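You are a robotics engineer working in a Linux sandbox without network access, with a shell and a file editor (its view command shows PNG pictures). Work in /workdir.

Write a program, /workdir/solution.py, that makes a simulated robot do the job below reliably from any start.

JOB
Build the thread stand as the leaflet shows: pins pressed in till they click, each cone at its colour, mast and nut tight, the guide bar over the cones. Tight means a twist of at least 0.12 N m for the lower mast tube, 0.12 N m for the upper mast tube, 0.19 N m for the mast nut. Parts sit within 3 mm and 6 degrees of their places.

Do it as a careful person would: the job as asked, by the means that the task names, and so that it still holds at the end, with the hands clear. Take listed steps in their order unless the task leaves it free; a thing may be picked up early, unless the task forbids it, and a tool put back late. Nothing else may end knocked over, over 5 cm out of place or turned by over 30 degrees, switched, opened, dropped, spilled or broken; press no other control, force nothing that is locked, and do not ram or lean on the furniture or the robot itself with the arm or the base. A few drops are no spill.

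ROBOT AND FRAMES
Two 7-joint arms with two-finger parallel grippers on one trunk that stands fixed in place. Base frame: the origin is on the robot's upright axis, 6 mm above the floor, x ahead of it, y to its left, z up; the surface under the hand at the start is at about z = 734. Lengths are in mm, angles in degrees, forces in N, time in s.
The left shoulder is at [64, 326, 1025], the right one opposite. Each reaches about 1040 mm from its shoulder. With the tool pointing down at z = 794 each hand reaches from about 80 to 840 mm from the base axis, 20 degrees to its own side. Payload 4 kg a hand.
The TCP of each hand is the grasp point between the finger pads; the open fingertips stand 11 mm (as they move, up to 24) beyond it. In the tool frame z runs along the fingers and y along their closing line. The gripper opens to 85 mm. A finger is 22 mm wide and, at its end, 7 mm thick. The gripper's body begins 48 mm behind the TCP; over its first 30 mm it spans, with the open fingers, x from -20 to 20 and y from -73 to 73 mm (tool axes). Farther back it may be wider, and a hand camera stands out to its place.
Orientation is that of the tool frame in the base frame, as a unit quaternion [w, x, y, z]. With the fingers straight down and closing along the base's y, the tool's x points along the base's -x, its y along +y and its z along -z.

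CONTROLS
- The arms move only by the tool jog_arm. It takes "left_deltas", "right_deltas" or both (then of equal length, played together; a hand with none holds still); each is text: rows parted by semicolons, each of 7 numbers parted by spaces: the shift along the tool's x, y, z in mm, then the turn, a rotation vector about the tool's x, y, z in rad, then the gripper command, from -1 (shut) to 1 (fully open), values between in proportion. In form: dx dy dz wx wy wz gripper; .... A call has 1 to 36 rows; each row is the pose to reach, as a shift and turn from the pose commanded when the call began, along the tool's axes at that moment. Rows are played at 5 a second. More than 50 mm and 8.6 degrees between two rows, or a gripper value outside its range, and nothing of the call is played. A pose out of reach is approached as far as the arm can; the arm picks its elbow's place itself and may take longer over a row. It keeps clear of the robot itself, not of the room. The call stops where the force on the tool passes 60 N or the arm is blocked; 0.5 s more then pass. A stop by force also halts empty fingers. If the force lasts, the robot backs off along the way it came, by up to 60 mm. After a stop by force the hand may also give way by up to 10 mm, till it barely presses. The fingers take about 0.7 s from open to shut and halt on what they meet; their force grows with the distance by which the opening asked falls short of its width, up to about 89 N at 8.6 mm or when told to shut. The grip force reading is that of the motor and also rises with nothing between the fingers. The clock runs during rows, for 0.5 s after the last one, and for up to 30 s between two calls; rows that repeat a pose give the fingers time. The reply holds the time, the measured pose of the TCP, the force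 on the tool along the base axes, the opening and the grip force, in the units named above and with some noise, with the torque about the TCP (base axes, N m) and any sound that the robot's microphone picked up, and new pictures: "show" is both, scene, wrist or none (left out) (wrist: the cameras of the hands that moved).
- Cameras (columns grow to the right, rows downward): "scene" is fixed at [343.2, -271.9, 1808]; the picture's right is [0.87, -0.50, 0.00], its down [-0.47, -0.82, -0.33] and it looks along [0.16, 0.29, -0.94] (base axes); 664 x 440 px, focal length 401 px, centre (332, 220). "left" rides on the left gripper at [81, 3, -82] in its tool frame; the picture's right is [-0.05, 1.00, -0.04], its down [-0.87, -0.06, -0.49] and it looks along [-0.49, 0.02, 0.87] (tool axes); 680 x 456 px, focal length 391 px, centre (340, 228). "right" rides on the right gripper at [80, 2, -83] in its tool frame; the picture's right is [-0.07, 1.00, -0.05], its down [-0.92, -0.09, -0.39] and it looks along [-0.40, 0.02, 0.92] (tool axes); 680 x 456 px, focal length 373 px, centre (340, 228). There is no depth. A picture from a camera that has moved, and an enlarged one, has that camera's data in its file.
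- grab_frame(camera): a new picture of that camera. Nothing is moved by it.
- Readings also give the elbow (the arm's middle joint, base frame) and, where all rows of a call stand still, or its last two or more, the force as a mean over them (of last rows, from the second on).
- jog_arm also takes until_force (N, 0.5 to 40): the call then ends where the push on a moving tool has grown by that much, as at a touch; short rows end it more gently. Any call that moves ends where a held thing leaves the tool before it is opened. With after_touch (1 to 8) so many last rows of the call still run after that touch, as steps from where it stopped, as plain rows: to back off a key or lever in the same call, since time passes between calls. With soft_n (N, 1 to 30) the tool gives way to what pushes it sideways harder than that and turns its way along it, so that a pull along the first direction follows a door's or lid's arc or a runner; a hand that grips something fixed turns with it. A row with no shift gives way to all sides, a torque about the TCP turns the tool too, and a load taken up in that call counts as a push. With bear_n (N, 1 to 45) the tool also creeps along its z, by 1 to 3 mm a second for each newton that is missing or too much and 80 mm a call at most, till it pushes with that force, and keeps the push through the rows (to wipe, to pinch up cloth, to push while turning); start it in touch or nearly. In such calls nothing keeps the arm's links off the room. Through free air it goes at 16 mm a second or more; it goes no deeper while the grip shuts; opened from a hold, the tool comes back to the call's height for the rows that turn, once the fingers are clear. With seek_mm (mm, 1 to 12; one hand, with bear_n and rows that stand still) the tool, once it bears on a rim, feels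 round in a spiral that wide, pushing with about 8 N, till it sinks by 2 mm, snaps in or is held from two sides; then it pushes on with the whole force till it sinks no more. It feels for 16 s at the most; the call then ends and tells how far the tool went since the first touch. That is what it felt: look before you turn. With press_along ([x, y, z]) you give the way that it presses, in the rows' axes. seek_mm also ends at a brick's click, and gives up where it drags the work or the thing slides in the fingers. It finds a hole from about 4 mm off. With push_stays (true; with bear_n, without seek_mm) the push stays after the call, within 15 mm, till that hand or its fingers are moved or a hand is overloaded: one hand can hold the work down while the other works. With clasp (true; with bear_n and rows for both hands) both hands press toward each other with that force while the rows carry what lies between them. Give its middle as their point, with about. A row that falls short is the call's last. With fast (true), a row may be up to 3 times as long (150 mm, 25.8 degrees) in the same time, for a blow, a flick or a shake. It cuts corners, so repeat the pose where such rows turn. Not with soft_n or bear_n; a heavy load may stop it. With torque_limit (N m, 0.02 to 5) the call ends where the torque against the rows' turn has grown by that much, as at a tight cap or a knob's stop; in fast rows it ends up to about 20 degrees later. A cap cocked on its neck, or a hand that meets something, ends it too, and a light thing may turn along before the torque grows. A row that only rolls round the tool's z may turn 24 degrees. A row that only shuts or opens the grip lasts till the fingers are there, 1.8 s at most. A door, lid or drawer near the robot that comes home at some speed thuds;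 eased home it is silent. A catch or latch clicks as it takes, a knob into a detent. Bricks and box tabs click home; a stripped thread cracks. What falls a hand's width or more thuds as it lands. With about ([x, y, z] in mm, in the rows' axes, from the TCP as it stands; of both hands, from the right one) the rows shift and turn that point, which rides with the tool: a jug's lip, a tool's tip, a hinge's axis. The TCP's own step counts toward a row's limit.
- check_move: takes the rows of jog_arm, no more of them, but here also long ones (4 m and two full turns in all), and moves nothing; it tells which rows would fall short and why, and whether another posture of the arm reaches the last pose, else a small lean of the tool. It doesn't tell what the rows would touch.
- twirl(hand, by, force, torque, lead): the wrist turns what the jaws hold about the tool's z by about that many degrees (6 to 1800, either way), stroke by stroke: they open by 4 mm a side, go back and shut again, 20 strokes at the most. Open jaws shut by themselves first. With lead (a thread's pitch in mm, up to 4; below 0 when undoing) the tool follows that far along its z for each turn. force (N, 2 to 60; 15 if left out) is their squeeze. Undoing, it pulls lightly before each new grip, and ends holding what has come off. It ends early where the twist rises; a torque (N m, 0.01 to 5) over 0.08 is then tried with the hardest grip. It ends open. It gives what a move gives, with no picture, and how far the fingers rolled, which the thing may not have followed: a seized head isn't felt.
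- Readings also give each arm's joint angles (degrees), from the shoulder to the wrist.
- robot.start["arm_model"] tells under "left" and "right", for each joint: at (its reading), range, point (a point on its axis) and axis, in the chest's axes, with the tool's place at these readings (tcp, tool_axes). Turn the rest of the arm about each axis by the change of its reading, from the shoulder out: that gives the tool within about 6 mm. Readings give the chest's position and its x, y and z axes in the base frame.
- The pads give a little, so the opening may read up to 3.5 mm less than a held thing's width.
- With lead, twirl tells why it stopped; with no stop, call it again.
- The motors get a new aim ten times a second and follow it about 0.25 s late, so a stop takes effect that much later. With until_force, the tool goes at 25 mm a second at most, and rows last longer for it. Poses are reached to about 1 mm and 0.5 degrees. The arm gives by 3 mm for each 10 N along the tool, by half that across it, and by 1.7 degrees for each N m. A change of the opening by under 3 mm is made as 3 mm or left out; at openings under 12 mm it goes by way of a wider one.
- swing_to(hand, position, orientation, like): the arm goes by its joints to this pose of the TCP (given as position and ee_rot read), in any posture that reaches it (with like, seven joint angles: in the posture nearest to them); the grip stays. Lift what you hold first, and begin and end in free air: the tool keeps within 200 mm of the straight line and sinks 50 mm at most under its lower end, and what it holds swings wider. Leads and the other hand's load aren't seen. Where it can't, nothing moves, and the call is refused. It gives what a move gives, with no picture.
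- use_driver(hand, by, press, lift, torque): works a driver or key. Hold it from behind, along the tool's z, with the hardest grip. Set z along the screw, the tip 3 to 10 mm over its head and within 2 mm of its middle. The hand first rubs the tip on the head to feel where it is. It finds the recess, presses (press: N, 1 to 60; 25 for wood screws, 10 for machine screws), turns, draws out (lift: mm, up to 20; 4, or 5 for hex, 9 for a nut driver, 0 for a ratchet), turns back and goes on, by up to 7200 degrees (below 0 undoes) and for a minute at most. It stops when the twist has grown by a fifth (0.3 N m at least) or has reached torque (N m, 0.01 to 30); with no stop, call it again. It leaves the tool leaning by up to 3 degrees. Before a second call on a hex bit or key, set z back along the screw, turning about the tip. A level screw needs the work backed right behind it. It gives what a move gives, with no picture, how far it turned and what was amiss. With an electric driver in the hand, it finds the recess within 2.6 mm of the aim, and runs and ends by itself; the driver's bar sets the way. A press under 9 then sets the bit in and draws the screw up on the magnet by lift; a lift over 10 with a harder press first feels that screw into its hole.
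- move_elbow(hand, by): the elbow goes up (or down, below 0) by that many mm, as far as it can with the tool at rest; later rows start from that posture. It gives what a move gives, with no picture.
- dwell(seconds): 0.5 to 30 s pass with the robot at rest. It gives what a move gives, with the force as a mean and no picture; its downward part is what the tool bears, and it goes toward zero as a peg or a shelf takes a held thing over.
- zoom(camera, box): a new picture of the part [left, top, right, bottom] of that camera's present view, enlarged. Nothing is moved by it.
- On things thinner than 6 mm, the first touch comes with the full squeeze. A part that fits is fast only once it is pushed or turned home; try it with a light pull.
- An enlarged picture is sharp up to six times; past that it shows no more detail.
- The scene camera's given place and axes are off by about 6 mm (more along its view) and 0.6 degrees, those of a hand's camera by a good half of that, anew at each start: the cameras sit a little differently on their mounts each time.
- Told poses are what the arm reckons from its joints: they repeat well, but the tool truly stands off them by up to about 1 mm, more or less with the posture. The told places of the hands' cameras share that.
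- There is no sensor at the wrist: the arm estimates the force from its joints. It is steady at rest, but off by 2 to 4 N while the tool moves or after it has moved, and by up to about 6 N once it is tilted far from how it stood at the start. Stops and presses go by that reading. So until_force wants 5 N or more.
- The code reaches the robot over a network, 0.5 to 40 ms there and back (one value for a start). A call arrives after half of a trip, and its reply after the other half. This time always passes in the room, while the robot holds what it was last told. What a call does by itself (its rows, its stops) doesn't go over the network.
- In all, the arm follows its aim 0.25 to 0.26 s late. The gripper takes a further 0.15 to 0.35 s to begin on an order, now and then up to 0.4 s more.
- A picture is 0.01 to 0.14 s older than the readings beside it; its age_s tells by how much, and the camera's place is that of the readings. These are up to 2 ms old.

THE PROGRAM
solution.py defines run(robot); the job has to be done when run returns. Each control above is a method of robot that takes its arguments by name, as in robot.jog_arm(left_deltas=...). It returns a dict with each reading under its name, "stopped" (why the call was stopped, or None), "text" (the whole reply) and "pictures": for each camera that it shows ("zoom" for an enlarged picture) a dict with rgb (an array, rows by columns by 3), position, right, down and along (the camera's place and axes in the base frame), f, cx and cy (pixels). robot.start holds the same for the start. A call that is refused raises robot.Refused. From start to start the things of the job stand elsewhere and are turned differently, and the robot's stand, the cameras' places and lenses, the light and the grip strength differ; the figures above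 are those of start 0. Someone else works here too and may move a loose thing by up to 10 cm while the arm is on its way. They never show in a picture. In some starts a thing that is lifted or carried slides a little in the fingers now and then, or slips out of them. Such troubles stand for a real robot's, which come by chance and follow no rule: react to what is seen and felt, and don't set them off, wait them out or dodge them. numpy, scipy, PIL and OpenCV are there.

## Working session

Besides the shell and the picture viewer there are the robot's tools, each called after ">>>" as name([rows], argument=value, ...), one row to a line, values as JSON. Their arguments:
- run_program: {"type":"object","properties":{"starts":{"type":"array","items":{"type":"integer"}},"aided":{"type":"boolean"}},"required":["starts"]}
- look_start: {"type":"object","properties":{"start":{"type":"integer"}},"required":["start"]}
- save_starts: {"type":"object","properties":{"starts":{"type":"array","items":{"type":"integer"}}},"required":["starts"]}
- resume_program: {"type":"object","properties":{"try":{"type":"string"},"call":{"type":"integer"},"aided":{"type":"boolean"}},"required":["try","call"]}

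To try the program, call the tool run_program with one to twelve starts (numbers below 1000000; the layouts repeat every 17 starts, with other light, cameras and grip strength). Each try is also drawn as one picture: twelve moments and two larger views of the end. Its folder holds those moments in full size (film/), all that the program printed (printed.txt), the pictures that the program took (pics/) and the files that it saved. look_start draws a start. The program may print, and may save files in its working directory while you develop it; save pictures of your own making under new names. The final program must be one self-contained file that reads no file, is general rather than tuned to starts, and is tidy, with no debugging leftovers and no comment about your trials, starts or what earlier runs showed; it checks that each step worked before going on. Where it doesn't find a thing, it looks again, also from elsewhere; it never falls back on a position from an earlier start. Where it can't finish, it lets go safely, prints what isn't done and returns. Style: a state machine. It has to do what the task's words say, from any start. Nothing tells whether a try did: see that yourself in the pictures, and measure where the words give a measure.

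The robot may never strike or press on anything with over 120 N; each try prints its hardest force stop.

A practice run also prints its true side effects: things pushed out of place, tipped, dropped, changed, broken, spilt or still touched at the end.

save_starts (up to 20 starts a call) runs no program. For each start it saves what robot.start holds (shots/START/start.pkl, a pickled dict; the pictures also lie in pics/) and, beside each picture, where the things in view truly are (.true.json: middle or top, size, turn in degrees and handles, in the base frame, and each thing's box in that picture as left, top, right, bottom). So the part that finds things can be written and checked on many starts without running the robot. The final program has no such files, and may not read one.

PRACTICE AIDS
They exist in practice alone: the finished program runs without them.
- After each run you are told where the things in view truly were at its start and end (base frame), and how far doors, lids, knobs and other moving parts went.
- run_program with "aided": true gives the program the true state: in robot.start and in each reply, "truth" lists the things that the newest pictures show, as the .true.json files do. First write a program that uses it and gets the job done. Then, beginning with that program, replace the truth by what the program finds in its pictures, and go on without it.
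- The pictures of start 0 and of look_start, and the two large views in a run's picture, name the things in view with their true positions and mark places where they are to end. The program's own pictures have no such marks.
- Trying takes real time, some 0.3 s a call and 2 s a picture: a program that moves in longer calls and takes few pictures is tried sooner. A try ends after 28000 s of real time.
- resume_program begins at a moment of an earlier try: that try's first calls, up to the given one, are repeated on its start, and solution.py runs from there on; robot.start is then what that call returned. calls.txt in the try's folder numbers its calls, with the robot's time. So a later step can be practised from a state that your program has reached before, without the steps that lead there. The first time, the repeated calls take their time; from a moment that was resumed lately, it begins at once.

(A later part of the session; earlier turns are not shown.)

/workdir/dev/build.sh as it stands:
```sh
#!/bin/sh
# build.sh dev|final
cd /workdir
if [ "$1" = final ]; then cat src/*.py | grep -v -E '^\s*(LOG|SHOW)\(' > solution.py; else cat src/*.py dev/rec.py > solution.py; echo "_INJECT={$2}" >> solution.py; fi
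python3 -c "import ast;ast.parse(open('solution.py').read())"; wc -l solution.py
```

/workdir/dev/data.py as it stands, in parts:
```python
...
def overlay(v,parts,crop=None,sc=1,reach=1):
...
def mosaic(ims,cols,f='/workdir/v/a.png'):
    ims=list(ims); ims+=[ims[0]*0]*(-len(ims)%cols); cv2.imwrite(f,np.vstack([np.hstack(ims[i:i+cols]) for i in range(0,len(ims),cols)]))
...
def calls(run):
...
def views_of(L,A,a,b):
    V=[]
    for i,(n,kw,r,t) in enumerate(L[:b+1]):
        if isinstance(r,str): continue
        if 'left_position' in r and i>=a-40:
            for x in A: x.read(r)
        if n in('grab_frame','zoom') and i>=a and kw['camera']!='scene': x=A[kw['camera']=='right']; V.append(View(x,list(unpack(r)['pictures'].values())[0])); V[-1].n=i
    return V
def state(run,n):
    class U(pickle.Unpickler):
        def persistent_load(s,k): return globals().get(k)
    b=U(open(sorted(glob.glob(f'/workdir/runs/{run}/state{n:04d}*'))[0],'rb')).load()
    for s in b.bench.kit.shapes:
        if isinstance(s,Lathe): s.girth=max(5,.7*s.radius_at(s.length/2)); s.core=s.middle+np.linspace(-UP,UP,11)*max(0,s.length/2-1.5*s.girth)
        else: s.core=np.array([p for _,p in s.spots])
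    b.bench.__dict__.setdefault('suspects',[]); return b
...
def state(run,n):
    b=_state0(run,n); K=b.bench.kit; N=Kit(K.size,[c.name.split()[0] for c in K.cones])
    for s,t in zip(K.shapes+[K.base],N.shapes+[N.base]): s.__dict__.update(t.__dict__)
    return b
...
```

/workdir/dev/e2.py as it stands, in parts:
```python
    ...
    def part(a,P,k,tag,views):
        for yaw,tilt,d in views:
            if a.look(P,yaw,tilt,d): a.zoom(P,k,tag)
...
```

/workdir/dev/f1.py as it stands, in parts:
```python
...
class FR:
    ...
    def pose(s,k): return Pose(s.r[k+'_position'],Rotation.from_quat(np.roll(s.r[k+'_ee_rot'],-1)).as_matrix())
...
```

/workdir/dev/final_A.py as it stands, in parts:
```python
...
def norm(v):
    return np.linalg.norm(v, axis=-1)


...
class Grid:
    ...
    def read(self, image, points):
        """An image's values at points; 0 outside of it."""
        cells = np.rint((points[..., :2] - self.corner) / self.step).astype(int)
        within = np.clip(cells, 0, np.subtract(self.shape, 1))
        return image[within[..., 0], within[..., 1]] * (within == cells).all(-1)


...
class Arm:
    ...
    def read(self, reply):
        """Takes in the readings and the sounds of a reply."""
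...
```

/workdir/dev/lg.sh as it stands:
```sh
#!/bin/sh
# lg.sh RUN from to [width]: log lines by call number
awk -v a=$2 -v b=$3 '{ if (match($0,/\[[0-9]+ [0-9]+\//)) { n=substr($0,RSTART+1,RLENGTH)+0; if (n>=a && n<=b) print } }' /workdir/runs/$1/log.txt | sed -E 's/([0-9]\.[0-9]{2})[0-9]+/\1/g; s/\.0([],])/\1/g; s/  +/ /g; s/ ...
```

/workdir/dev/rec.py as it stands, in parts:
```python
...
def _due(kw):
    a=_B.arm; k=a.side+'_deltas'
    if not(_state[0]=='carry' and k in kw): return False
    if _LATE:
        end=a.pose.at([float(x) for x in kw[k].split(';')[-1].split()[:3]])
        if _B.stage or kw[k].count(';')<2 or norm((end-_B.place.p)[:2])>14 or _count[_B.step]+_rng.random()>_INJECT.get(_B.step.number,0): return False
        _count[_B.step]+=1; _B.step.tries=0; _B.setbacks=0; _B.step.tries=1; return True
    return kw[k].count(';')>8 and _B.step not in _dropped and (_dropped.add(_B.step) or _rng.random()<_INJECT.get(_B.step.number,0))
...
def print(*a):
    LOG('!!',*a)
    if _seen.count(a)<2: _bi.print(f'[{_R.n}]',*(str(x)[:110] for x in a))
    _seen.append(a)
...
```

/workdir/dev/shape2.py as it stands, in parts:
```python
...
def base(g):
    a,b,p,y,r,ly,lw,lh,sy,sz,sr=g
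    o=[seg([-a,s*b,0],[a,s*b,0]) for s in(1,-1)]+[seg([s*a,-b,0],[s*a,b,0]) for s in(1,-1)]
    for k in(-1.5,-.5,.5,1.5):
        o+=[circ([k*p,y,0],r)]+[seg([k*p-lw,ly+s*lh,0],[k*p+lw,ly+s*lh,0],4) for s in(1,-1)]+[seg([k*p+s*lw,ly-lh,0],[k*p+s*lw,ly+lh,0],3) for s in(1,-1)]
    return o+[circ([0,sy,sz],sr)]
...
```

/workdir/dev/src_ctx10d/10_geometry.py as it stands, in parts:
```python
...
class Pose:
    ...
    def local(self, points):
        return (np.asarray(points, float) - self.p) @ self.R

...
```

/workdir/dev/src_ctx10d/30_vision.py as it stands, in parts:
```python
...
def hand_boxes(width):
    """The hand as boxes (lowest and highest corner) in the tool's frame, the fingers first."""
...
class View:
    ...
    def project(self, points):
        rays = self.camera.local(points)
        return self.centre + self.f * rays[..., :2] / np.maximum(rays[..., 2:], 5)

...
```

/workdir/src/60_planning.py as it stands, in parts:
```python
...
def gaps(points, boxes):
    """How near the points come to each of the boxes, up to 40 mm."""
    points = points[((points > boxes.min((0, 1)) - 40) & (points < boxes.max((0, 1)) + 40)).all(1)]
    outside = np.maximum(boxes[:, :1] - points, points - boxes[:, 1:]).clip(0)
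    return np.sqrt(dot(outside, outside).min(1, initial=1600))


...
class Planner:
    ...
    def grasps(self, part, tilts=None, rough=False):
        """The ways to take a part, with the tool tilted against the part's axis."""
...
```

```bash
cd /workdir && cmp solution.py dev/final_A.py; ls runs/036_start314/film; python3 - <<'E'
import numpy as np
# base xyz yaw | red yellow green blue | bar xyz yaw | lower upper nut  (true end states from the run replies)
D={306:([641,28,747,56],[604,-58,798],[638,-6,798],[672,43,798],[707,96,798],[633,34,944,56],[613,47,802],[613,47,902],[613,47,959]),
307:([598,-135,744,152],[689,-164,796],[633,-135,796],[580,-106,796],[524,-76,796],[592,-144,944,154],[582,-165,800],[582,-165,902],[582,-165,959]),
308:([634,-195,752,69],[616,-293,806],[639,-232,806],[663,-172,806],[685,-112,806],[624,-192,958,69],[602,-183,810],[602,-183,915],[602,-183,974]),
309:([705,198,763,105],[748,109,817],[731,171,817],[714,234,817],[696,298,817],[694,195,972,105],[671,189,821],[671,189,928],[671,189,987]),
310:([513,-94,753,158],[607,-113,805],[550,-90,805],[491,-67,805],[433,-44,805],[510,-104,953,158],[501,-126,808],[501,-126,911],[501,-126,967]),
311:([498,18,745,-10],[399,18,799],[463,7,799],[526,-4,799],[589,-15,799],[499,29,953,-11],[504,53,803],[504,53,909],[504,53,968]),
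312:([547,-64,752,58],[509,-155,807],[544,-101,807],[580,-46,807],[615,10,807],[538,-58,963,58],[517,-45,811],[517,-45,918],[517,-45,978]),
313:([636,142,757,-149],[707,204,808],[655,172,808],[601,140,808],[549,109,808],[642,134,954,-151],[653,113,812],[653,113,913],[653,113,969]),
314:([546,23,748,97],[576,-71,802],[567,-6,802],[560,58,802],[553,123,802],[535,21,956,96],[511,18,806],[511,18,912],[511,18,972]),
315:([603,93,752,121],[668,21,805],[635,75,805],[602,129,805],[569,183,805],[594,86,956,120],[573,75,809],[574,75,913],[574,75,971]),
316:([666,42,751,79],[667,-51,803],[678,10,803],[690,70,803],[701,130,803],[656,44,949,79],[633,49,806],[633,48,908],[633,48,964]),
317:([653,56,745,2],[562,36,796],[623,38,796],[685,41,796],[747,43,796],[653,66,942,1],[652,89,800],[652,89,900],[652,89,956])}
for k,(b,*r) in D.items():
    a=np.radians(b[3]); R=np.array([[np.cos(a),-np.sin(a),0],[np.sin(a),np.cos(a),0],[0,0,1]]); L=[(np.array(p[:3])-b[:3])@R for p in r]
    s=(L[6][2]-L[5][2])/104.9
    s=L[6][2]/162.6
    cones=max(np.linalg.norm(L[i]-s*np.array([x,-17.5,53.5])) for i,x in enumerate((-96,-32,32,96)))
    mast=max(np.linalg.norm(L[i][:2]-s*np.array([0,34.85])) for i in(5,6,7))
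    print(k,'size %.3f cone err %.1f mast err %.1f bar yaw %+d  z/size lower %.1f bar %.1f nut %.1f'%(s,cones,mast,(r[4][3]-b[3]+180)%360-180,L[5][2]/s,L[4][2]/s,L[7][2]/s))
import cv2,glob
ims=[]
for d in sorted(glob.glob('runs/03[56]_*')):
    im=cv2.imread(d+'/film.png')[600:1000,640:1280]; im=cv2.resize(im,(480,300),interpolation=cv2.INTER_AREA); cv2.putText(im,d[-3:],(20,24),0,.8,(255,255,255),2); ims.append(im)
cv2.imwrite('v/ends.png',np.vstack([np.hstack(ims[i:i+3]) for i in range(0,12,3)]))
E
```

```text
00_0s.png
01_35s.png
02_59s.png
03_132s.png
04_191s.png
05_274s.png
06_341s.png
07_475s.png
08_654s.png
09_866s.png
10_965s.png
11_1086s.png
306 size 0.953 cone err 1.8 mast err 0.6 bar yaw +0  z/size lower 57.7 bar 206.7 nut 222.4
307 size 0.972 cone err 1.6 mast err 0.1 bar yaw +2  z/size lower 57.6 bar 205.8 nut 221.3
308 size 1.002 cone err 1.9 mast err 0.8 bar yaw +0  z/size lower 57.9 bar 205.5 nut 221.5
309 size 1.015 cone err 1.6 mast err 0.2 bar yaw +0  z/size lower 57.2 bar 206.0 nut 220.7
310 size 0.972 cone err 1.8 mast err 0.9 bar yaw +0  z/size lower 56.6 bar 205.8 nut 220.2
311 size 1.009 cone err 1.8 mast err 0.4 bar yaw -1  z/size lower 57.5 bar 206.2 nut 221.1
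312 size 1.021 cone err 2.0 mast err 0.2 bar yaw +0  z/size lower 57.8 bar 206.7 nut 221.4
313 size 0.959 cone err 1.4 mast err 0.4 bar yaw -2  z/size lower 57.3 bar 205.3 nut 221.0
314 size 1.009 cone err 2.2 mast err 0.7 bar yaw -1  z/size lower 57.5 bar 206.2 nut 222.1
315 size 0.990 cone err 1.3 mast err 0.6 bar yaw -1  z/size lower 57.6 bar 206.0 nut 221.2
316 size 0.966 cone err 2.5 mast err 0.6 bar yaw +0  z/size lower 57.0 bar 205.1 nut 220.6
317 size 0.953 cone err 2.0 mast err 0.3 bar yaw -1  z/size lower 57.7 bar 206.7 nut 221.3
```

View /workdir/v/ends.png

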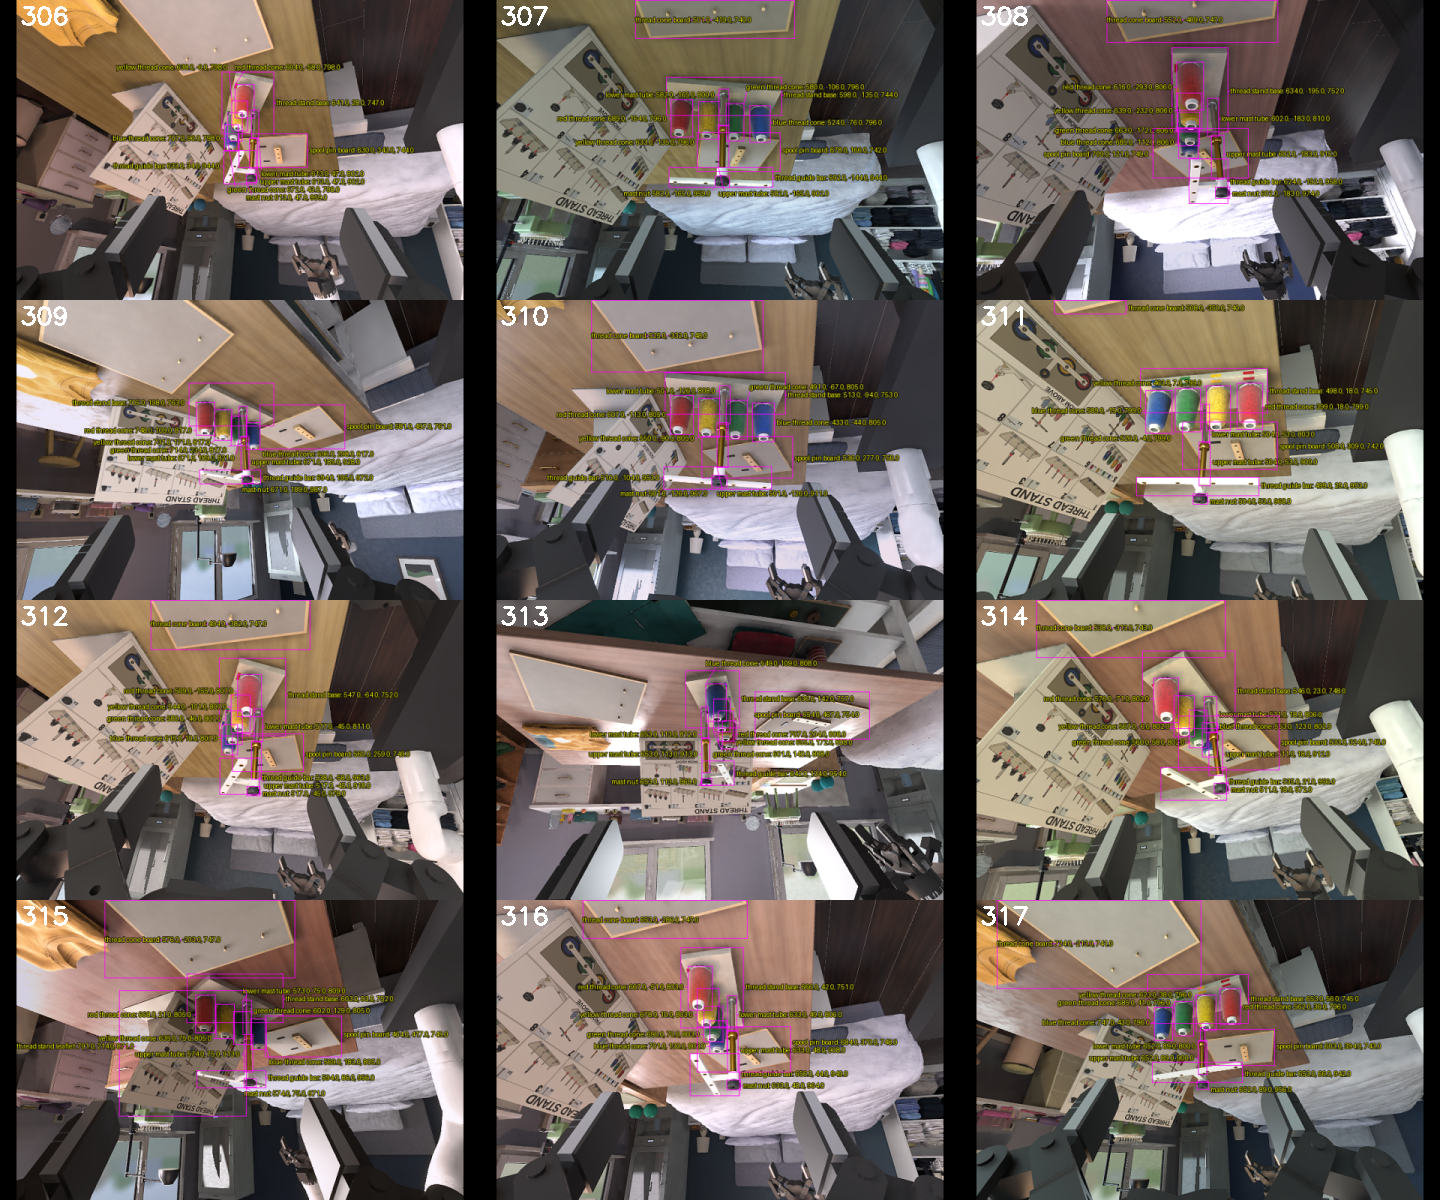

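```bash
cd /workdir && python3 - <<'E'
s=open('dev/rec.py').read()
s=s.replace("    if not(_state[0]=='carry' and k in kw): return False\n","    if not(_state[0]=='carry' and k in kw and _R.start.get('truth')): return False\n")
open('dev/rec.py','w').write(s)
E
dev/build.sh dev "6:1,7:1,8:1" && echo "_LATE=True" >> solution.py; tail -3 solution.py
```

```text
2351 solution.py
_RESUME=None
_INJECT={6:1,7:1,8:1}
_LATE=True
```

>>> run_program(starts=[318,319,320,321], aided=true)

```text
start 318: the program ran to its end; ended at 1356 s after 752 calls; force stops 0; side effects: none; picture: runs/037_start318/film.png
truly, at the start (base frame, mm): thread stand base middle [583.0, 157.0, 755.0], turned 175.0 degrees; cone holder middle [547.0, 576.0, 766.0], turned -138.0 degrees; red thread cone middle [683.0, -151.0, 793.0], turned -138.0 degrees; cone holder middle [481.0, 543.0, 766.0], turned -180.0 degrees; yellow thread cone middle [485.0, -151.0, 793.0], turned -41.0 degrees; cone holder middle [427.0, 316.0, 757.0], turned 124.0 degrees; green thread cone middle [656.0, -306.0, 784.0], turned -24.0 degrees; cone holder middle [526.0, 383.0, 766.0], turned 64.0 degrees; blue thread cone middle [511.0, -361.0, 763.0], turned -153.0 degrees; thread guide bar middle [648.0, 479.0, 757.0], turned 95.0 degrees; spool pin middle [540.0, 539.0, 790.0], turned 6.0 degrees; spool pin middle [545.0, 501.0, 790.0], turned 6.0 degrees; spool pin middle [549.0, 463.0, 790.0], turned -8.0 degrees; spool pin middle [531.0, 424.0, 788.0], turned 148.0 degrees; lower mast tube middle [672.0, -53.0, 803.0], turned -59.0 degrees; upper mast tube middle [574.0, -57.0, 811.0], turned -42.0 degrees
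truly, at the end (base frame, mm): thread stand base middle [583.0, 157.0, 755.0], turned 175.0 degrees; red thread cone middle [678.0, 166.0, 808.0], turned -54.0 degrees; yellow thread cone middle [615.0, 172.0, 808.0], turned 34.0 degrees; green thread cone middle [553.0, 177.0, 808.0], turned 31.0 degrees; cone holder middle [678.0, 165.0, 777.0], turned 38.0 degrees; blue thread cone middle [491.0, 182.0, 808.0], turned 173.0 degrees; thread guide bar middle [582.0, 147.0, 957.0], turned 174.0 degrees; lower mast tube middle [579.0, 123.0, 812.0], turned 156.0 degrees; upper mast tube middle [579.0, 123.0, 915.0], turned 120.0 degrees; mast nut middle [579.0, 123.0, 972.0], turned 125.0 degrees; spool pin board middle [561.0, 484.0, 753.0], turned -84.0 degrees
[400] Setback: the right arm INJECTED DROP of the upper mast tube
[428] Setback: the left arm stopped in row 4 (left hand): the held thing left the tool; the commanded pose is now th
[509] Setback: the left arm INJECTED DROP of the guide bar
[559] Setback: the left arm INJECTED DROP of the mast nut
[585] Setback: the left arm finds no way
[589] Setback: the left arm finds no way
[749] The thread stand is built.

start 319: the program ran to its end; ended at 2157 s after 1331 calls; force stops 2, the hardest at 68 N; side effects: stand nut on the floor; stand left was pushed out of place; picture: runs/037_start319/film.png
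truly, at the start (base frame, mm): thread stand base middle [596.0, 44.0, 756.0], turned 26.0 degrees; cone holder middle [353.0, 549.0, 762.0], turned -4.0 degrees; red thread cone middle [751.0, -166.0, 793.0], turned 67.0 degrees; cone holder middle [398.0, 443.0, 766.0], turned -70.0 degrees; yellow thread cone middle [512.0, -256.0, 784.0], turned 35.0 degrees; cone holder middle [441.0, 365.0, 766.0], turned 57.0 degrees; green thread cone middle [686.0, -251.0, 793.0], turned -169.0 degrees; cone holder middle [421.0, 303.0, 766.0], turned -158.0 degrees; blue thread cone middle [595.0, -426.0, 764.0], turned -162.0 degrees; thread guide bar middle [573.0, 459.0, 758.0], turned -41.0 degrees; spool pin middle [441.0, 515.0, 788.0], turned 24.0 degrees; spool pin middle [465.0, 453.0, 790.0], turned 20.0 degrees; spool pin middle [478.0, 417.0, 790.0], turned -169.0 degrees; spool pin middle [492.0, 382.0, 790.0], turned -52.0 degrees; lower mast tube middle [641.0, -111.0, 803.0], turned 51.0 degrees; upper mast tube middle [713.0, -97.0, 811.0], turned 75.0 degrees
truly, at the end (base frame, mm): thread stand base middle [600.0, 1.0, 756.0], turned 33.0 degrees; cone holder middle [583.0, -31.0, 778.0], turned -62.0 degrees; red thread cone middle [531.0, -65.0, 808.0], turned 100.0 degrees; yellow thread cone middle [583.0, -32.0, 808.0], turned 117.0 degrees; green thread cone middle [635.0, 2.0, 808.0], turned -83.0 degrees; blue thread cone middle [687.0, 38.0, 808.0], turned 62.0 degrees; thread guide bar middle [585.0, 6.0, 956.0], turned 10.0 degrees; lower mast tube middle [581.0, 30.0, 812.0], turned 138.0 degrees; upper mast tube middle [581.0, 30.0, 915.0], turned -9.0 degrees; mast nut middle [208.0, -154.0, 10.0], turned 101.0 degrees; spool pin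 board middle [547.0, 181.0, 763.0], turned -100.0 degrees; thread cone board middle [666.0, -200.0, 751.0], turned -71.0 degrees
[430] Setback: the right arm INJECTED DROP of the upper mast tube
[540] Setback: the left arm INJECTED DROP of the guide bar
[630] Setback: the left arm stopped in row 3 (left hand): the force on the tool passed its limit at 68 N (the readin
[694] Setback: the right arm INJECTED DROP of the mast nut
[821] Setback: the mast nut is not where it was
[900] Setback: the mast nut is not where it was
[1197] Setback: the mast nut does not go onto its seat
[1206] Setback: the mast nut does not go onto its seat
[1220] Setback: the left arm fell short
[1223] Setback: the left arm stopped in row 15 (left hand): the force on the tool passed its limit at 64 N (the readi
[1328] Not done: mast nut.

start 320: the program ran to its end; ended at 1563 s after 801 calls; force stops 0; side effects: none; picture: runs/037_start320/film.png
truly, at the start (base frame, mm): thread stand base middle [639.0, -21.0, 762.0], turned 0.0 degrees; cone holder middle [757.0, 428.0, 773.0], turned 166.0 degrees; red thread cone middle [618.0, -390.0, 800.0], turned -67.0 degrees; cone holder middle [625.0, 384.0, 773.0], turned 88.0 degrees; yellow thread cone middle [498.0, -333.0, 800.0], turned -52.0 degrees; cone holder middle [644.0, 300.0, 773.0], turned 149.0 degrees; green thread cone middle [589.0, -504.0, 792.0], turned -138.0 degrees; cone holder middle [653.0, 225.0, 773.0], turned -111.0 degrees; blue thread cone middle [461.0, -418.0, 800.0], turned -23.0 degrees; thread guide bar middle [780.0, 324.0, 764.0], turned 88.0 degrees; spool pin middle [731.0, 374.0, 796.0], turned -76.0 degrees; spool pin middle [704.0, 350.0, 798.0], turned 80.0 degrees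; spool pin middle [699.0, 311.0, 798.0], turned 124.0 degrees; spool pin middle [694.0, 272.0, 798.0], turned -7.0 degrees; lower mast tube middle [658.0, -246.0, 811.0], turned 1.0 degrees; upper mast tube middle [591.0, -203.0, 820.0], turned -84.0 degrees
truly, at the end (base frame, mm): thread stand base middle [602.0, -19.0, 762.0], turned 5.0 degrees; red thread cone middle [507.0, -45.0, 816.0], turned -32.0 degrees; yellow thread cone middle [572.0, -39.0, 816.0], turned -118.0 degrees; cone holder middle [636.0, -33.0, 785.0], turned 34.0 degrees; green thread cone middle [637.0, -33.0, 816.0], turned -83.0 degrees; cone holder middle [701.0, -28.0, 785.0], turned 144.0 degrees; blue thread cone middle [702.0, -27.0, 816.0], turned 47.0 degrees; thread guide bar middle [601.0, -8.0, 971.0], turned 4.0 degrees; spool pin middle [700.0, -28.0, 794.0], turned 94.0 degrees; spool pin middle [636.0, -34.0, 794.0], turned 128.0 degrees; lower mast tube middle [599.0, 17.0, 820.0], turned 26.0 degrees; upper mast tube middle [599.0, 17.0, 927.0], turned -9.0 degrees; mast nut middle [599.0, 17.0, 986.0], turned 109.0 degrees; thread cone board middle [582.0, -317.0, 757.0], turned -93.0 degrees; spool pin board middle [716.0, 329.0, 759.0], turned -97.0 degrees
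[406] Setback: the green cone is not where it was
[470] Setback: the right arm INJECTED DROP of the upper mast tube
[603] Setback: the left arm INJECTED DROP of the guide bar
[656] Setback: the right arm INJECTED DROP of the mast nut
[798] The thread stand is built.

start 321: the program ran to its end; ended at 1946 s after 968 calls; force stops 0; side effects: stand guide was dropped, not set down; picture: runs/037_start321/film.png
truly, at the start (base frame, mm): thread stand base middle [603.0, 19.0, 754.0], turned 60.0 degrees; cone holder middle [483.0, 441.0, 765.0], turned 150.0 degrees; red thread cone middle [451.0, -374.0, 793.0], turned -27.0 degrees; cone holder middle [480.0, 375.0, 765.0], turned -12.0 degrees; yellow thread cone middle [440.0, -257.0, 793.0], turned -94.0 degrees; cone holder middle [514.0, 250.0, 765.0], turned -154.0 degrees; green thread cone middle [595.0, -481.0, 784.0], turned -33.0 degrees; cone holder middle [451.0, 313.0, 765.0], turned -82.0 degrees; blue thread cone middle [586.0, -359.0, 793.0], turned 59.0 degrees; thread guide bar middle [616.0, 306.0, 756.0], turned 80.0 degrees; spool pin middle [559.0, 402.0, 790.0], turned -9.0 degrees; spool pin middle [573.0, 356.0, 788.0], turned -23.0 degrees; spool pin middle [547.0, 323.0, 790.0], turned 80.0 degrees; spool pin middle [541.0, 284.0, 790.0], turned -9.0 degrees; lower mast tube middle [522.0, -220.0, 804.0], turned 52.0 degrees; upper mast tube middle [611.0, -191.0, 812.0], turned 137.0 degrees
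truly, at the end (base frame, mm): thread stand base middle [603.0, 19.0, 754.0], turned 60.0 degrees; cone holder middle [635.0, 38.0, 777.0], turned 178.0 degrees; red thread cone middle [570.0, -76.0, 809.0], turned 11.0 degrees; cone holder middle [570.0, -76.0, 777.0], turned -72.0 degrees; yellow thread cone middle [602.0, -18.0, 809.0], turned 17.0 degrees; green thread cone middle [635.0, 38.0, 809.0], turned 34.0 degrees; cone holder middle [602.0, -18.0, 777.0], turned 140.0 degrees; blue thread cone middle [667.0, 95.0, 809.0], turned -142.0 degrees; thread guide bar middle [684.0, -24.0, 747.0], turned 87.0 degrees; spool pin middle [602.0, -18.0, 786.0], turned -63.0 degrees; spool pin middle [635.0, 39.0, 786.0], turned -45.0 degrees; lower mast tube middle [572.0, 37.0, 813.0], turned -147.0 degrees; upper mast tube middle [572.0, 37.0, 921.0], turned -39.0 degrees; mast nut middle [470.0, -187.0, 756.0], turned -109.0 degrees; thread cone board middle [509.0, -282.0, 749.0], turned -97.0 degrees; spool pin board middle [564.0, 341.0, 751.0], turned -99.0 degrees
[160] Setback: the left arm stopped in row 15 (left hand): the held thing left the tool; the commanded pose is now t
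[262] Setback: the right arm stopped in row 25 (right hand): the held thing left the tool; the commanded pose is now
[541] Setback: the right arm INJECTED DROP of the upper mast tube
[654] Setback: the left arm INJECTED DROP of the guide bar
[774] Setback: the guide bar can't be taken by either hand
[914] Setback: the guide bar can't be taken by either hand
[966] Not done: guide bar, mast nut.
```

```bash
cd /workdir && cp dev/final_A.py solution.py
```

```text
(no output)
```

```bash
cd /workdir; cat dev/lt.sh; dev/lt.sh 037_start319 540 640 170 | head -50
```

```text
#!/bin/sh
# terse log
/workdir/dev/lg.sh $1 $2 $3 3000 | grep -v -E " support | anchor | base [01]| place | stands |seen 0\.[4-9]| down | height " | sed -E 's/(search \[[^]]*\] [0-9]).*TRUTH/\1 TRUTH/; s/(size [0-9.]+ table [0-9.]+).*/\1/; s/>(choose|approach|take|carry|align|insert|fasten|release|verify|recover|search) //g' | cut -c1-${4:-170}
#540 !! Setback: the left arm INJECTED DROP of the guide bar
#554 leans guide bar [([600, 44, 964], 3, 0.14), ([602, 42, 970], 1, 0.13)]
#554 lies guide bar [([600, 44, 964], 3, 0.14), ([625, -55, 761], 83, 0.14)]
#554 wedged guide bar [([600, 44, 964], 3, 0.14), ([625, -55, 761], 83, 0.14)]
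#554 search [599.9 40.8 762.6] 4 TRUTH [('thread gui', [573, 458, 758], 4), ('thread gui', [642, -19, 762], 13)]
#624 size 0.98 table 742.52
>inspect #624 PLAN guide bar left 3.68 [643.1 -21.6 782.8] lean 6.29 urg 1 None
#630 !! Setback: the left arm stopped in row 3 (left hand): the force on the tool passed its limit at 68 N (the readings are from after the stop); the commanded pose is n
```

```bash
cd /workdir && dev/lt.sh 037_start321 654 970 170 | head -60
```

```text
#654 !! Setback: the left arm INJECTED DROP of the guide bar
#668 leans guide bar [([694, -25, 746], 3, 0.69), ([695, -21, 761], 176, 0.25)]
#668 search [585. 30.6 760.1] 4 TRUTH [('thread gui', [616, 306, 756], 4), ('thread gui', [684, -24, 747], 4)]
>inspect >dig_out #668 PLAN green cone left 1.14 [636.2 41.6 821.7] lean 18.08 urg 2 [426. 62. 740.1]
#673 width 47.70 46.43 [-14. -0.4 55.6]
>put_down #677 put [-0.1 0.7 -0. ]
#691 search [426.5 66.3 760.1] 4 TRUTH [('green thre', [426, 62, 802], 1)]
>inspect >dig_out #691 PLAN yellow cone right 0.84 [603.1 -22.2 840.8] lean 17.83 urg 2 [442. -18. 740.1]
#698 width 43.50 42.16 [19.1 0.6 73.3]
>put_down #702 put [ 0. -0.7 2.4]
#718 search [442.5 -23.2 760.1] 4 TRUTH []
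>inspect >dig_out #718 PLAN blue cone left 0.56 [665.5 94.5 839.9] lean 9.11 urg 2 [410. 174. 740.1]
#726 width 42.40 42.16 [-10. 1.1 74.8]
>put_down #730 put [0.1 2.4 0.5]
#744 search [408. 175.4 760.1] 4 TRUTH [('blue threa', [409, 177, 801], 0)]
>inspect >dig_out #744 PLAN red cone right 0.51 [568.7 -74.3 840. ] lean 9.22 urg 2 [490. 142. 740.1]
#752 width 43.50 42.16 [-9.2 -1. 74.2]
>put_down #758 put [0.4 0.7 0.3]
#774 search [487.8 142.7 760.1] 4 TRUTH []
>inspect >dig_out #774 !! Setback: the guide bar can't be taken by either hand
#794 search [694.5 -24.8 760.1] 4 TRUTH []
>inspect #794 PLAN blue cone left 0.27 [410.6 178.5 814.9] lean 9.00 urg 0 None
#799 width 44.10 42.16 [-10.2 0.6 74.3]
#803 held 0.66 0.66 [ 0.6 -0.8 0.2] 0.05 off [ 0.4 -1.3 78.4] 44.10
#809 VERIFY blue cone 0.72 [-0.2 0.4 -0.5] 0.26 -0.42 True
#809 PLAN green cone left 1.24 [426.7 64.9 796.8] lean 18.00 urg 0 None
#814 width 47.70 46.43 [-15.2 -0.2 55.1]
#818 held 0.65 0.65 [-0.8 -0.1 0.1] 0.24 off [ 0.3 0.5 78.4] 47.70
#824 VERIFY green cone 0.65 [-0.6 0.5 -0.8] 0.36 -79.83 True
#824 PLAN yellow cone right 0.82 [443.8 -21. 815.7] lean 18.00 urg 0 None
#832 width 44.10 42.16 [19.5 0.2 73.1]
#836 held 0.64 0.64 [ 0.9 -0. -0.6] 0.14 off [ 0.6 -0.3 79.5] 44.10
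#842 VERIFY yellow cone 0.71 [ 0.8 1. -0.2] 0.54 -60.27 True
#842 PLAN red cone left 0.52 [487.9 140.3 814.9] lean 9.00 urg 0 None
#849 width 42.80 42.16 [-9.8 -0. 74.1]
#855 held 0.65 0.65 [-1.2 0.1 4.8] 0.70 off [ 0.2 -0.9 72.7] 41.60
#858 held 0.63 0.63 [ 0.3 -0.1 0.2] 0.05 off [-0.3 -0.1 78.8] 41.60
#864 VERIFY red cone 0.72 [-0.6 -0.2 -0.6] 0.30 -79.92 True
>dig_out #864 PLAN green cone left 1.28 [636.4 41.6 821.7] lean 18.08 urg 2 [762. 254. 740.1]
#869 width 46.70 46.43 [-15.9 -0.1 54.9]
>put_down #873 put [ 0.7 -0.3 0.4]
#887 search [760.7 254.4 760.1] 4 TRUTH [('green thre', [763, 254, 802], 0)]
>inspect >dig_out #887 PLAN yellow cone right 0.85 [602.8 -22.5 840.8] lean 17.83 urg 2 [426. -2. 740.1]
#894 width 43.10 42.16 [19.7 -0.9 73.2]
>put_down #898 put [0.5 1. 1.1]
#914 search [425.9 -4.6 760.1] 4 TRUTH []
>inspect >dig_out #914 !! Setback: the guide bar can't be taken by either hand
#930 search [694.5 -24.8 760.1] 4 TRUTH []
>inspect #930 PLAN green cone left 1.31 [759.6 258. 816.2] lean 27.00 urg 0 None
#935 width 42.40 42.16 [-29.6 -0.4 70.2]
#939 held 0.66 0.66 [-0.5 0.1 0.4] 0.20 off [-0. 0.7 77.8] 42.40
#945 VERIFY green cone 0.57 [-0.3 -0.6 -0.8] 0.03 -120.05 True
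#945 PLAN yellow cone right 0.91 [422.9 0.6 815.6] lean 18.00 urg 0 None
#953 width 44.10 42.16 [-20.4 -0.3 73.3]
#957 held 0.56 0.56 [-0.2 1.2 0. ] 1.25 off [ 0.6 -0.9 77.7] 43.10
#963 VERIFY yellow cone 0.68 [ 0.2 0.4 -0.1] 0.26 10.06 True
#966 !! Not done: guide bar, mast nut.
```

```bash
cd /workdir && cat dev/dg.py | head -20; python3 dev/calls.py 037_start319 623 634 | cut -c1-230; ls runs/037_start321/state066* runs/037_start319/state062*; dev/lt.sh 037_start319 630 1330 150 | grep -v -E "leans|lies|wedged|twirl" | head -50
```

```text
# planner-only play-through of hard fallen cases
exec(open('dev/mc.py').read().replace("names=sys.argv[3:]","names=[]")); exec('def fcase'+open('dev/fb.py').read().split('def fcase')[1])
def LOG(*a): pass
def play(b,st):
    B=b.bench; o=''; t=time.time()
    for k in range(14):
        try:
            s=b.choose()
            if s==b.dig_out: s=s(); o+=' DIG'
        except Setback as e: o+=' FAIL '+str(e); break
        g=b.grasp; o+=f" {g.part.shape.name[:8]}{'~' if g.rough else ''}{g.cost:.0f}/{180-g.pose.tilt:.0f}"+(f'>{b.stage.tilt:.0f}' if b.stage else '')
        if b.stage:
            g.part.pose=b.stage; sh=g.part.shape
            if sh is B.kit.bar and b.stage.tilt>5: g.part.pose=sh.rest(3.7,azimuth(b.stage.R[:,0]),B.table).shifted(g.part.middle*[1,1,0])
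        else: b.step.done=True; B.loose.remove(g.part)
        if st.done: break
    return o+' %.0fs'%(time.time()-t)
for f in ['025_156_0837','025_153_0790'][int(sys.argv[1])::2]:
    b,B,V,x=fcase(f'dev/cases/{f}.pkl'); B.find_parts(V,around=b.spot[:2]); print(f,play(b,b.step),flush=True)
for seed in [10,118,41,174][int(sys.argv[1])::2]:
runs/037_start319/state0624_choose.pkl
runs/037_start319/state0624_inspect.pkl
runs/037_start321/state0668_choose.pkl
runs/037_start321/state0668_inspect.pkl
#630 !! Setback: the left arm stopped in row 3 (left hand): the force on the tool passed its limit at 68 N (the readings are from after the stop); the
#644 BASE MOVED
#659 search [645.2 -27.6 762.5] 4 TRUTH [('thread gui', [640, -24, 763], 13)]
>inspect #659 PLAN guide bar right 3.72 [643.5 -30.9 780.1] lean 20.72 urg 1 None
#667 width 13.30 13.72 [-25.5 -0.2 32.3]
#672 held 0.52 0.52 [-0.8 -0. -1.4] 1.25 off [-5.5 11.4 45.2] 13.30
#675 BEAR [ 0.6 0.5 14.5]
#676 SEEK [-0.8 0.4 0.3]
#683 VERIFY guide bar 0.50 [-0.5 -0.6 -2. ] 0.92 1.09 True
>check_bar #685 track 0.80 0.01 [ 0. -0. 0.]
#687 BAR 0.60 0.18 3.24 [-0.4 -0.5 0.5]
#687 PLAN mast nut right 2.98 [ 587. -107.9 780.9] lean 18.00 urg 0 None
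#692 width 30.70 25.67 [ 5. 0.2 30. ]
#694 HEARD thud, thud
#694 !! Setback: the right arm INJECTED DROP of the mast nut
#708 search [585.5 -41.5 762.7] 4 TRUTH []
>inspect #720 INSPECT mast nut [493.5 -43. 794.6] 0.32 -> 0.22 [-3.3 0.7 0.1] 91 4
#732 INSPECT mast nut [485.1 -50.4 775.8] 0.25 -> 0.27 [ 1.7 -1.1 1.4] 85 4
#744 INSPECT mast nut [488.4 -50.9 755.5] 0.24 -> 0.19 [-6.1 9.2 8.7] 90 4
#815 size 0.98 table 742.63
>inspect #815 PLAN mast nut left 5.77 [839.8 592.7 788.2] lean 36.95 urg 0 [573.3 163.8 755.5]
#821 seen 0.02 0.02 0.46 [-0.4 0.1 0. ]
#821 !! Setback: the mast nut is not where it was
#825 search [846.4 591. 762.6] 1 TRUTH []
#894 size 0.98 table 742.47
>inspect #894 PLAN mast nut left 9.25 [841.5 587.7 789.8] lean 29.77 urg 0 [598.7 248.2 755.3]
#900 seen 0.04 0.04 0.45 [-0.1 -0.7 -0. ]
#900 !! Setback: the mast nut is not where it was
#904 search [845.4 587.6 762.5] 1 TRUTH []
#973 size 0.98 table 742.46
>inspect #973 PLAN mast nut left 9.72 [831.7 612.4 784.7] lean 35.21 urg 0 [557.3 163.8 755.3]
#979 seen 0.02 0.02 0.46 [-0.1 0.3 0. ]
#979 !! Setback: the mast nut is not where it was
#983 search [837.7 610.4 762.5] 1 TRUTH []
#1052 size 0.98 table 742.34
>inspect #1052 PLAN mast nut left 14.70 [828.4 601.7 787.5] lean 37.37 urg 0 [557.3 163.8 755.2]
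#1058 seen 0.02 0.02 0.44 [-0.5 0.5 0. ]
#1058 !! Setback: the mast nut is not where it was
#1066 search [834.9 599.8 762.3] 2 TRUTH []
>inspect #1073 INSPECT mast nut [769. 465.3 748.4] 0.40 -> 0.24 [12.4 10.6 -1.2] 23 2
#1085 INSPECT mast nut [708.4 441.7 755.1] 0.35 -> 0.37 [-2. -6.2 8.7] 90 4
#1095 INSPECT mast nut [729.9 462. 774.8] 0.25 -> 0.31 [ 0. 1.2 -1.7] 66 3
#1095 PLAN mast nut left 8.48 [702.3 444.9 777.2] lean 60.50 urg 0 [541.3 147.8 755.2]
#1098 seen 0.21 0.24 0.35 [ 0.4 1.6 -0. ]
#1098 !! Setback: the mast nut is not where it was
#1110 search [706.4 435.5 762.3] 4 TRUTH []
>inspect #1122 INSPECT mast nut [598.6 505.7 755.1] 0.38 -> 0.29 [-4.3 -3.2 8.7] 90 4
#1134 INSPECT mast nut [578.3 560.1 755.1] 0.35 -> 0.28 [-5.2 -3. 8.8] 90 4
#1146 INSPECT mast nut [625.3 433.3 755.1] 0.33 -> 0.31 [-3.8 -5.6 8.8] 90 4
#1146 PLAN mast nut left 5.19 [608.4 420.5 781.9] lean 22.27 urg 0 [634. 190. 742.3]
```

```bash
cd /workdir && dev/lt.sh 037_start319 1146 1230 150 | grep -v -E "leans|lies|wedged|twirl" | head -24; cat > /tmp/t.py <<'E'
exec(open('/workdir/dev/data.py').read())
L=calls('037_start319')
for i in range(624,633):
    n,kw,r,t=L[i]; k=[x for x in kw if 'deltas' in x]
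    print(i,n,k and (k[0][:1],kw[k[0]].count(';')+1),{a:b for a,b in kw.items() if 'deltas' not in a},*([np.round(r['left_position']),np.round(r['left_joint angles']),np.round(r['left_wrist_force']),np.round(r['right_position'])] if 'left_position' in r else []))
b=state('037_start321',668); B,P=b.bench,b.planner; part=[p for p in B.loose if p.shape is B.kit.bar][0]
print('bar',part.middle,'base',B.base.middle,'leaflet d',cKDTree(B.leaflet).query(part.skin)[0].min(), B.leaflet.min(0),B.leaflet.max(0))
print(len(P.grasps(part)),len(P.grasps(part,rough=True)))
keep=B.leaflet; B.leaflet=keep[:0]; G=P.grasps(part); print('no leaflet',len(G),[(round(180-g.pose.tilt),gaps(g.pose.local(keep),hand_boxes(25)).round().astype(int).tolist()) for g in sorted(G,key=lambda g:g.cost)[:4]])
V=views_of(L:=calls('037_start321'),b.arms,655,668); ims=[]
for v in V[:4]:
    im=overlay(v,[part])
    for q in v.project(keep[v.camera.local(keep)[:,2]>50][::1]): cv2.circle(im,tuple(q.round().astype(int).tolist()),1,(255,0,0),-1)
    ims.append(im)
mosaic(ims,2)
E
timeout 200 python3 /tmp/t.py
```

```text
#1146 INSPECT mast nut [625.3 433.3 755.1] 0.33 -> 0.31 [-3.8 -5.6 8.8] 90 4
#1146 PLAN mast nut left 5.19 [608.4 420.5 781.9] lean 22.27 urg 0 [634. 190. 742.3]
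#1149 seen 0.07 0.10 0.33 [0. 0. 0.]
#1149 !! Setback: the mast nut is not where it was
#1161 search [621.5 427.7 762.3] 4 TRUTH []
>inspect #1173 INSPECT mast nut [662.8 386.1 809.7] 0.29 -> 0.28 [-25.4 -15.8 -54.6] 90 4
#1185 INSPECT mast nut [493. 379.1 766.6] 0.16 -> 0.34 [-1.6 2.8 -9.6] 2 4
#1185 PLAN mast nut left 1.53 [491.4 381.9 777.2] lean 0.00 urg 0 None
#1188 seen 0.27 0.22 0.16 [ 0.1 -0. -0. ]
#1190 width 24.90 25.67 [-0.1 0.2 27.1]
#1194 held 0.39 0.39 [-2.1 -0.1 0.1] 3.65 off [ -5.3 -12.8 26.6] 24.40
#1197 BEAR [-0.2 -0.2 16.9]
#1197 !! Setback: the mast nut does not go onto its seat
#1203 held 0.38 0.38 [-1. -0.1 0.3] 1.44 off [ -4.6 -11.4 26.7] 24.40
#1206 BEAR [-1. -1. 16.5]
#1206 !! Setback: the mast nut does not go onto its seat
#1212 held 0.36 0.36 [0.1 0.1 0.1] 0.75 off [ -5.2 -11.3 26.4] 24.40
#1215 BEAR [ 0. -0.4 16.5]
#1215 !! Setback: the mast nut does not go onto its seat
#1220 !! Setback: the left arm fell short
#1223 !! Setback: the left arm stopped in row 15 (left hand): the force on the tool passed its limit at 64 N (the readings are from after the stop); t
>put_down #1227 put [ 1.1 1.5 19.1]
624 grab_frame [] {'camera': 'right'}
625 check_move ('r', 19) {}
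626 jog_arm ('r', 11) {'fast': True} [ 472.  348. 1107.] [-42.  15. -13.  93. -38.  83. -72.] [ 1.  0. -1.] [ 501. -163. 1067.]
627 jog_arm ('r', 10) {'fast': True} [ 472.  348. 1107.] [-42.  15. -13.  93. -38.  83. -72.] [ 2. -0. -1.] [ 470. -257. 1111.]
628 check_move ('l', 35) {}
629 jog_arm ('l', 22) {'fast': False} [629.  42. 971.] [  8.  46. -33.  60.  16.  70.  12.] [11. 15. 33.] [ 470. -256. 1112.]
630 jog_arm ('l', 4) {} [629.  36. 971.] [  8.  46. -33.  59.  16.  70.  12.] [ 2.  0. -1.] [ 470. -257. 1111.]
631 check_move ('l', 27) {}
632 jog_arm ('l', 17) {'fast': True} [ 468.  349. 1106.] [-42.  14. -12.  94. -39.  82. -71.] [ 2. -0. -2.] [ 470. -256. 1111.]
bar [694.48 -24.82 745.64] base [603.27  18.44 757.84] leaflet d 2.41460858888692 [ 699.59 -290.57  735.83] [1072.88  188.15 1033.17]
0 0
no leaflet 8 [(27, [0, 18, 0, 24, 0, 31, 0, 37, 0, 0, 23, 1]), (36, [0, 18, 0, 23, 0, 29, 0, 34, 0, 0, 23, 0]), (36, [0, 18, 0, 24, 0, 29, 0, 35, 0, 0, 24, 0]), (18, [18, 0, 24, 0, 32, 0, 39, 0, 0, 3, 3, 7])]
```

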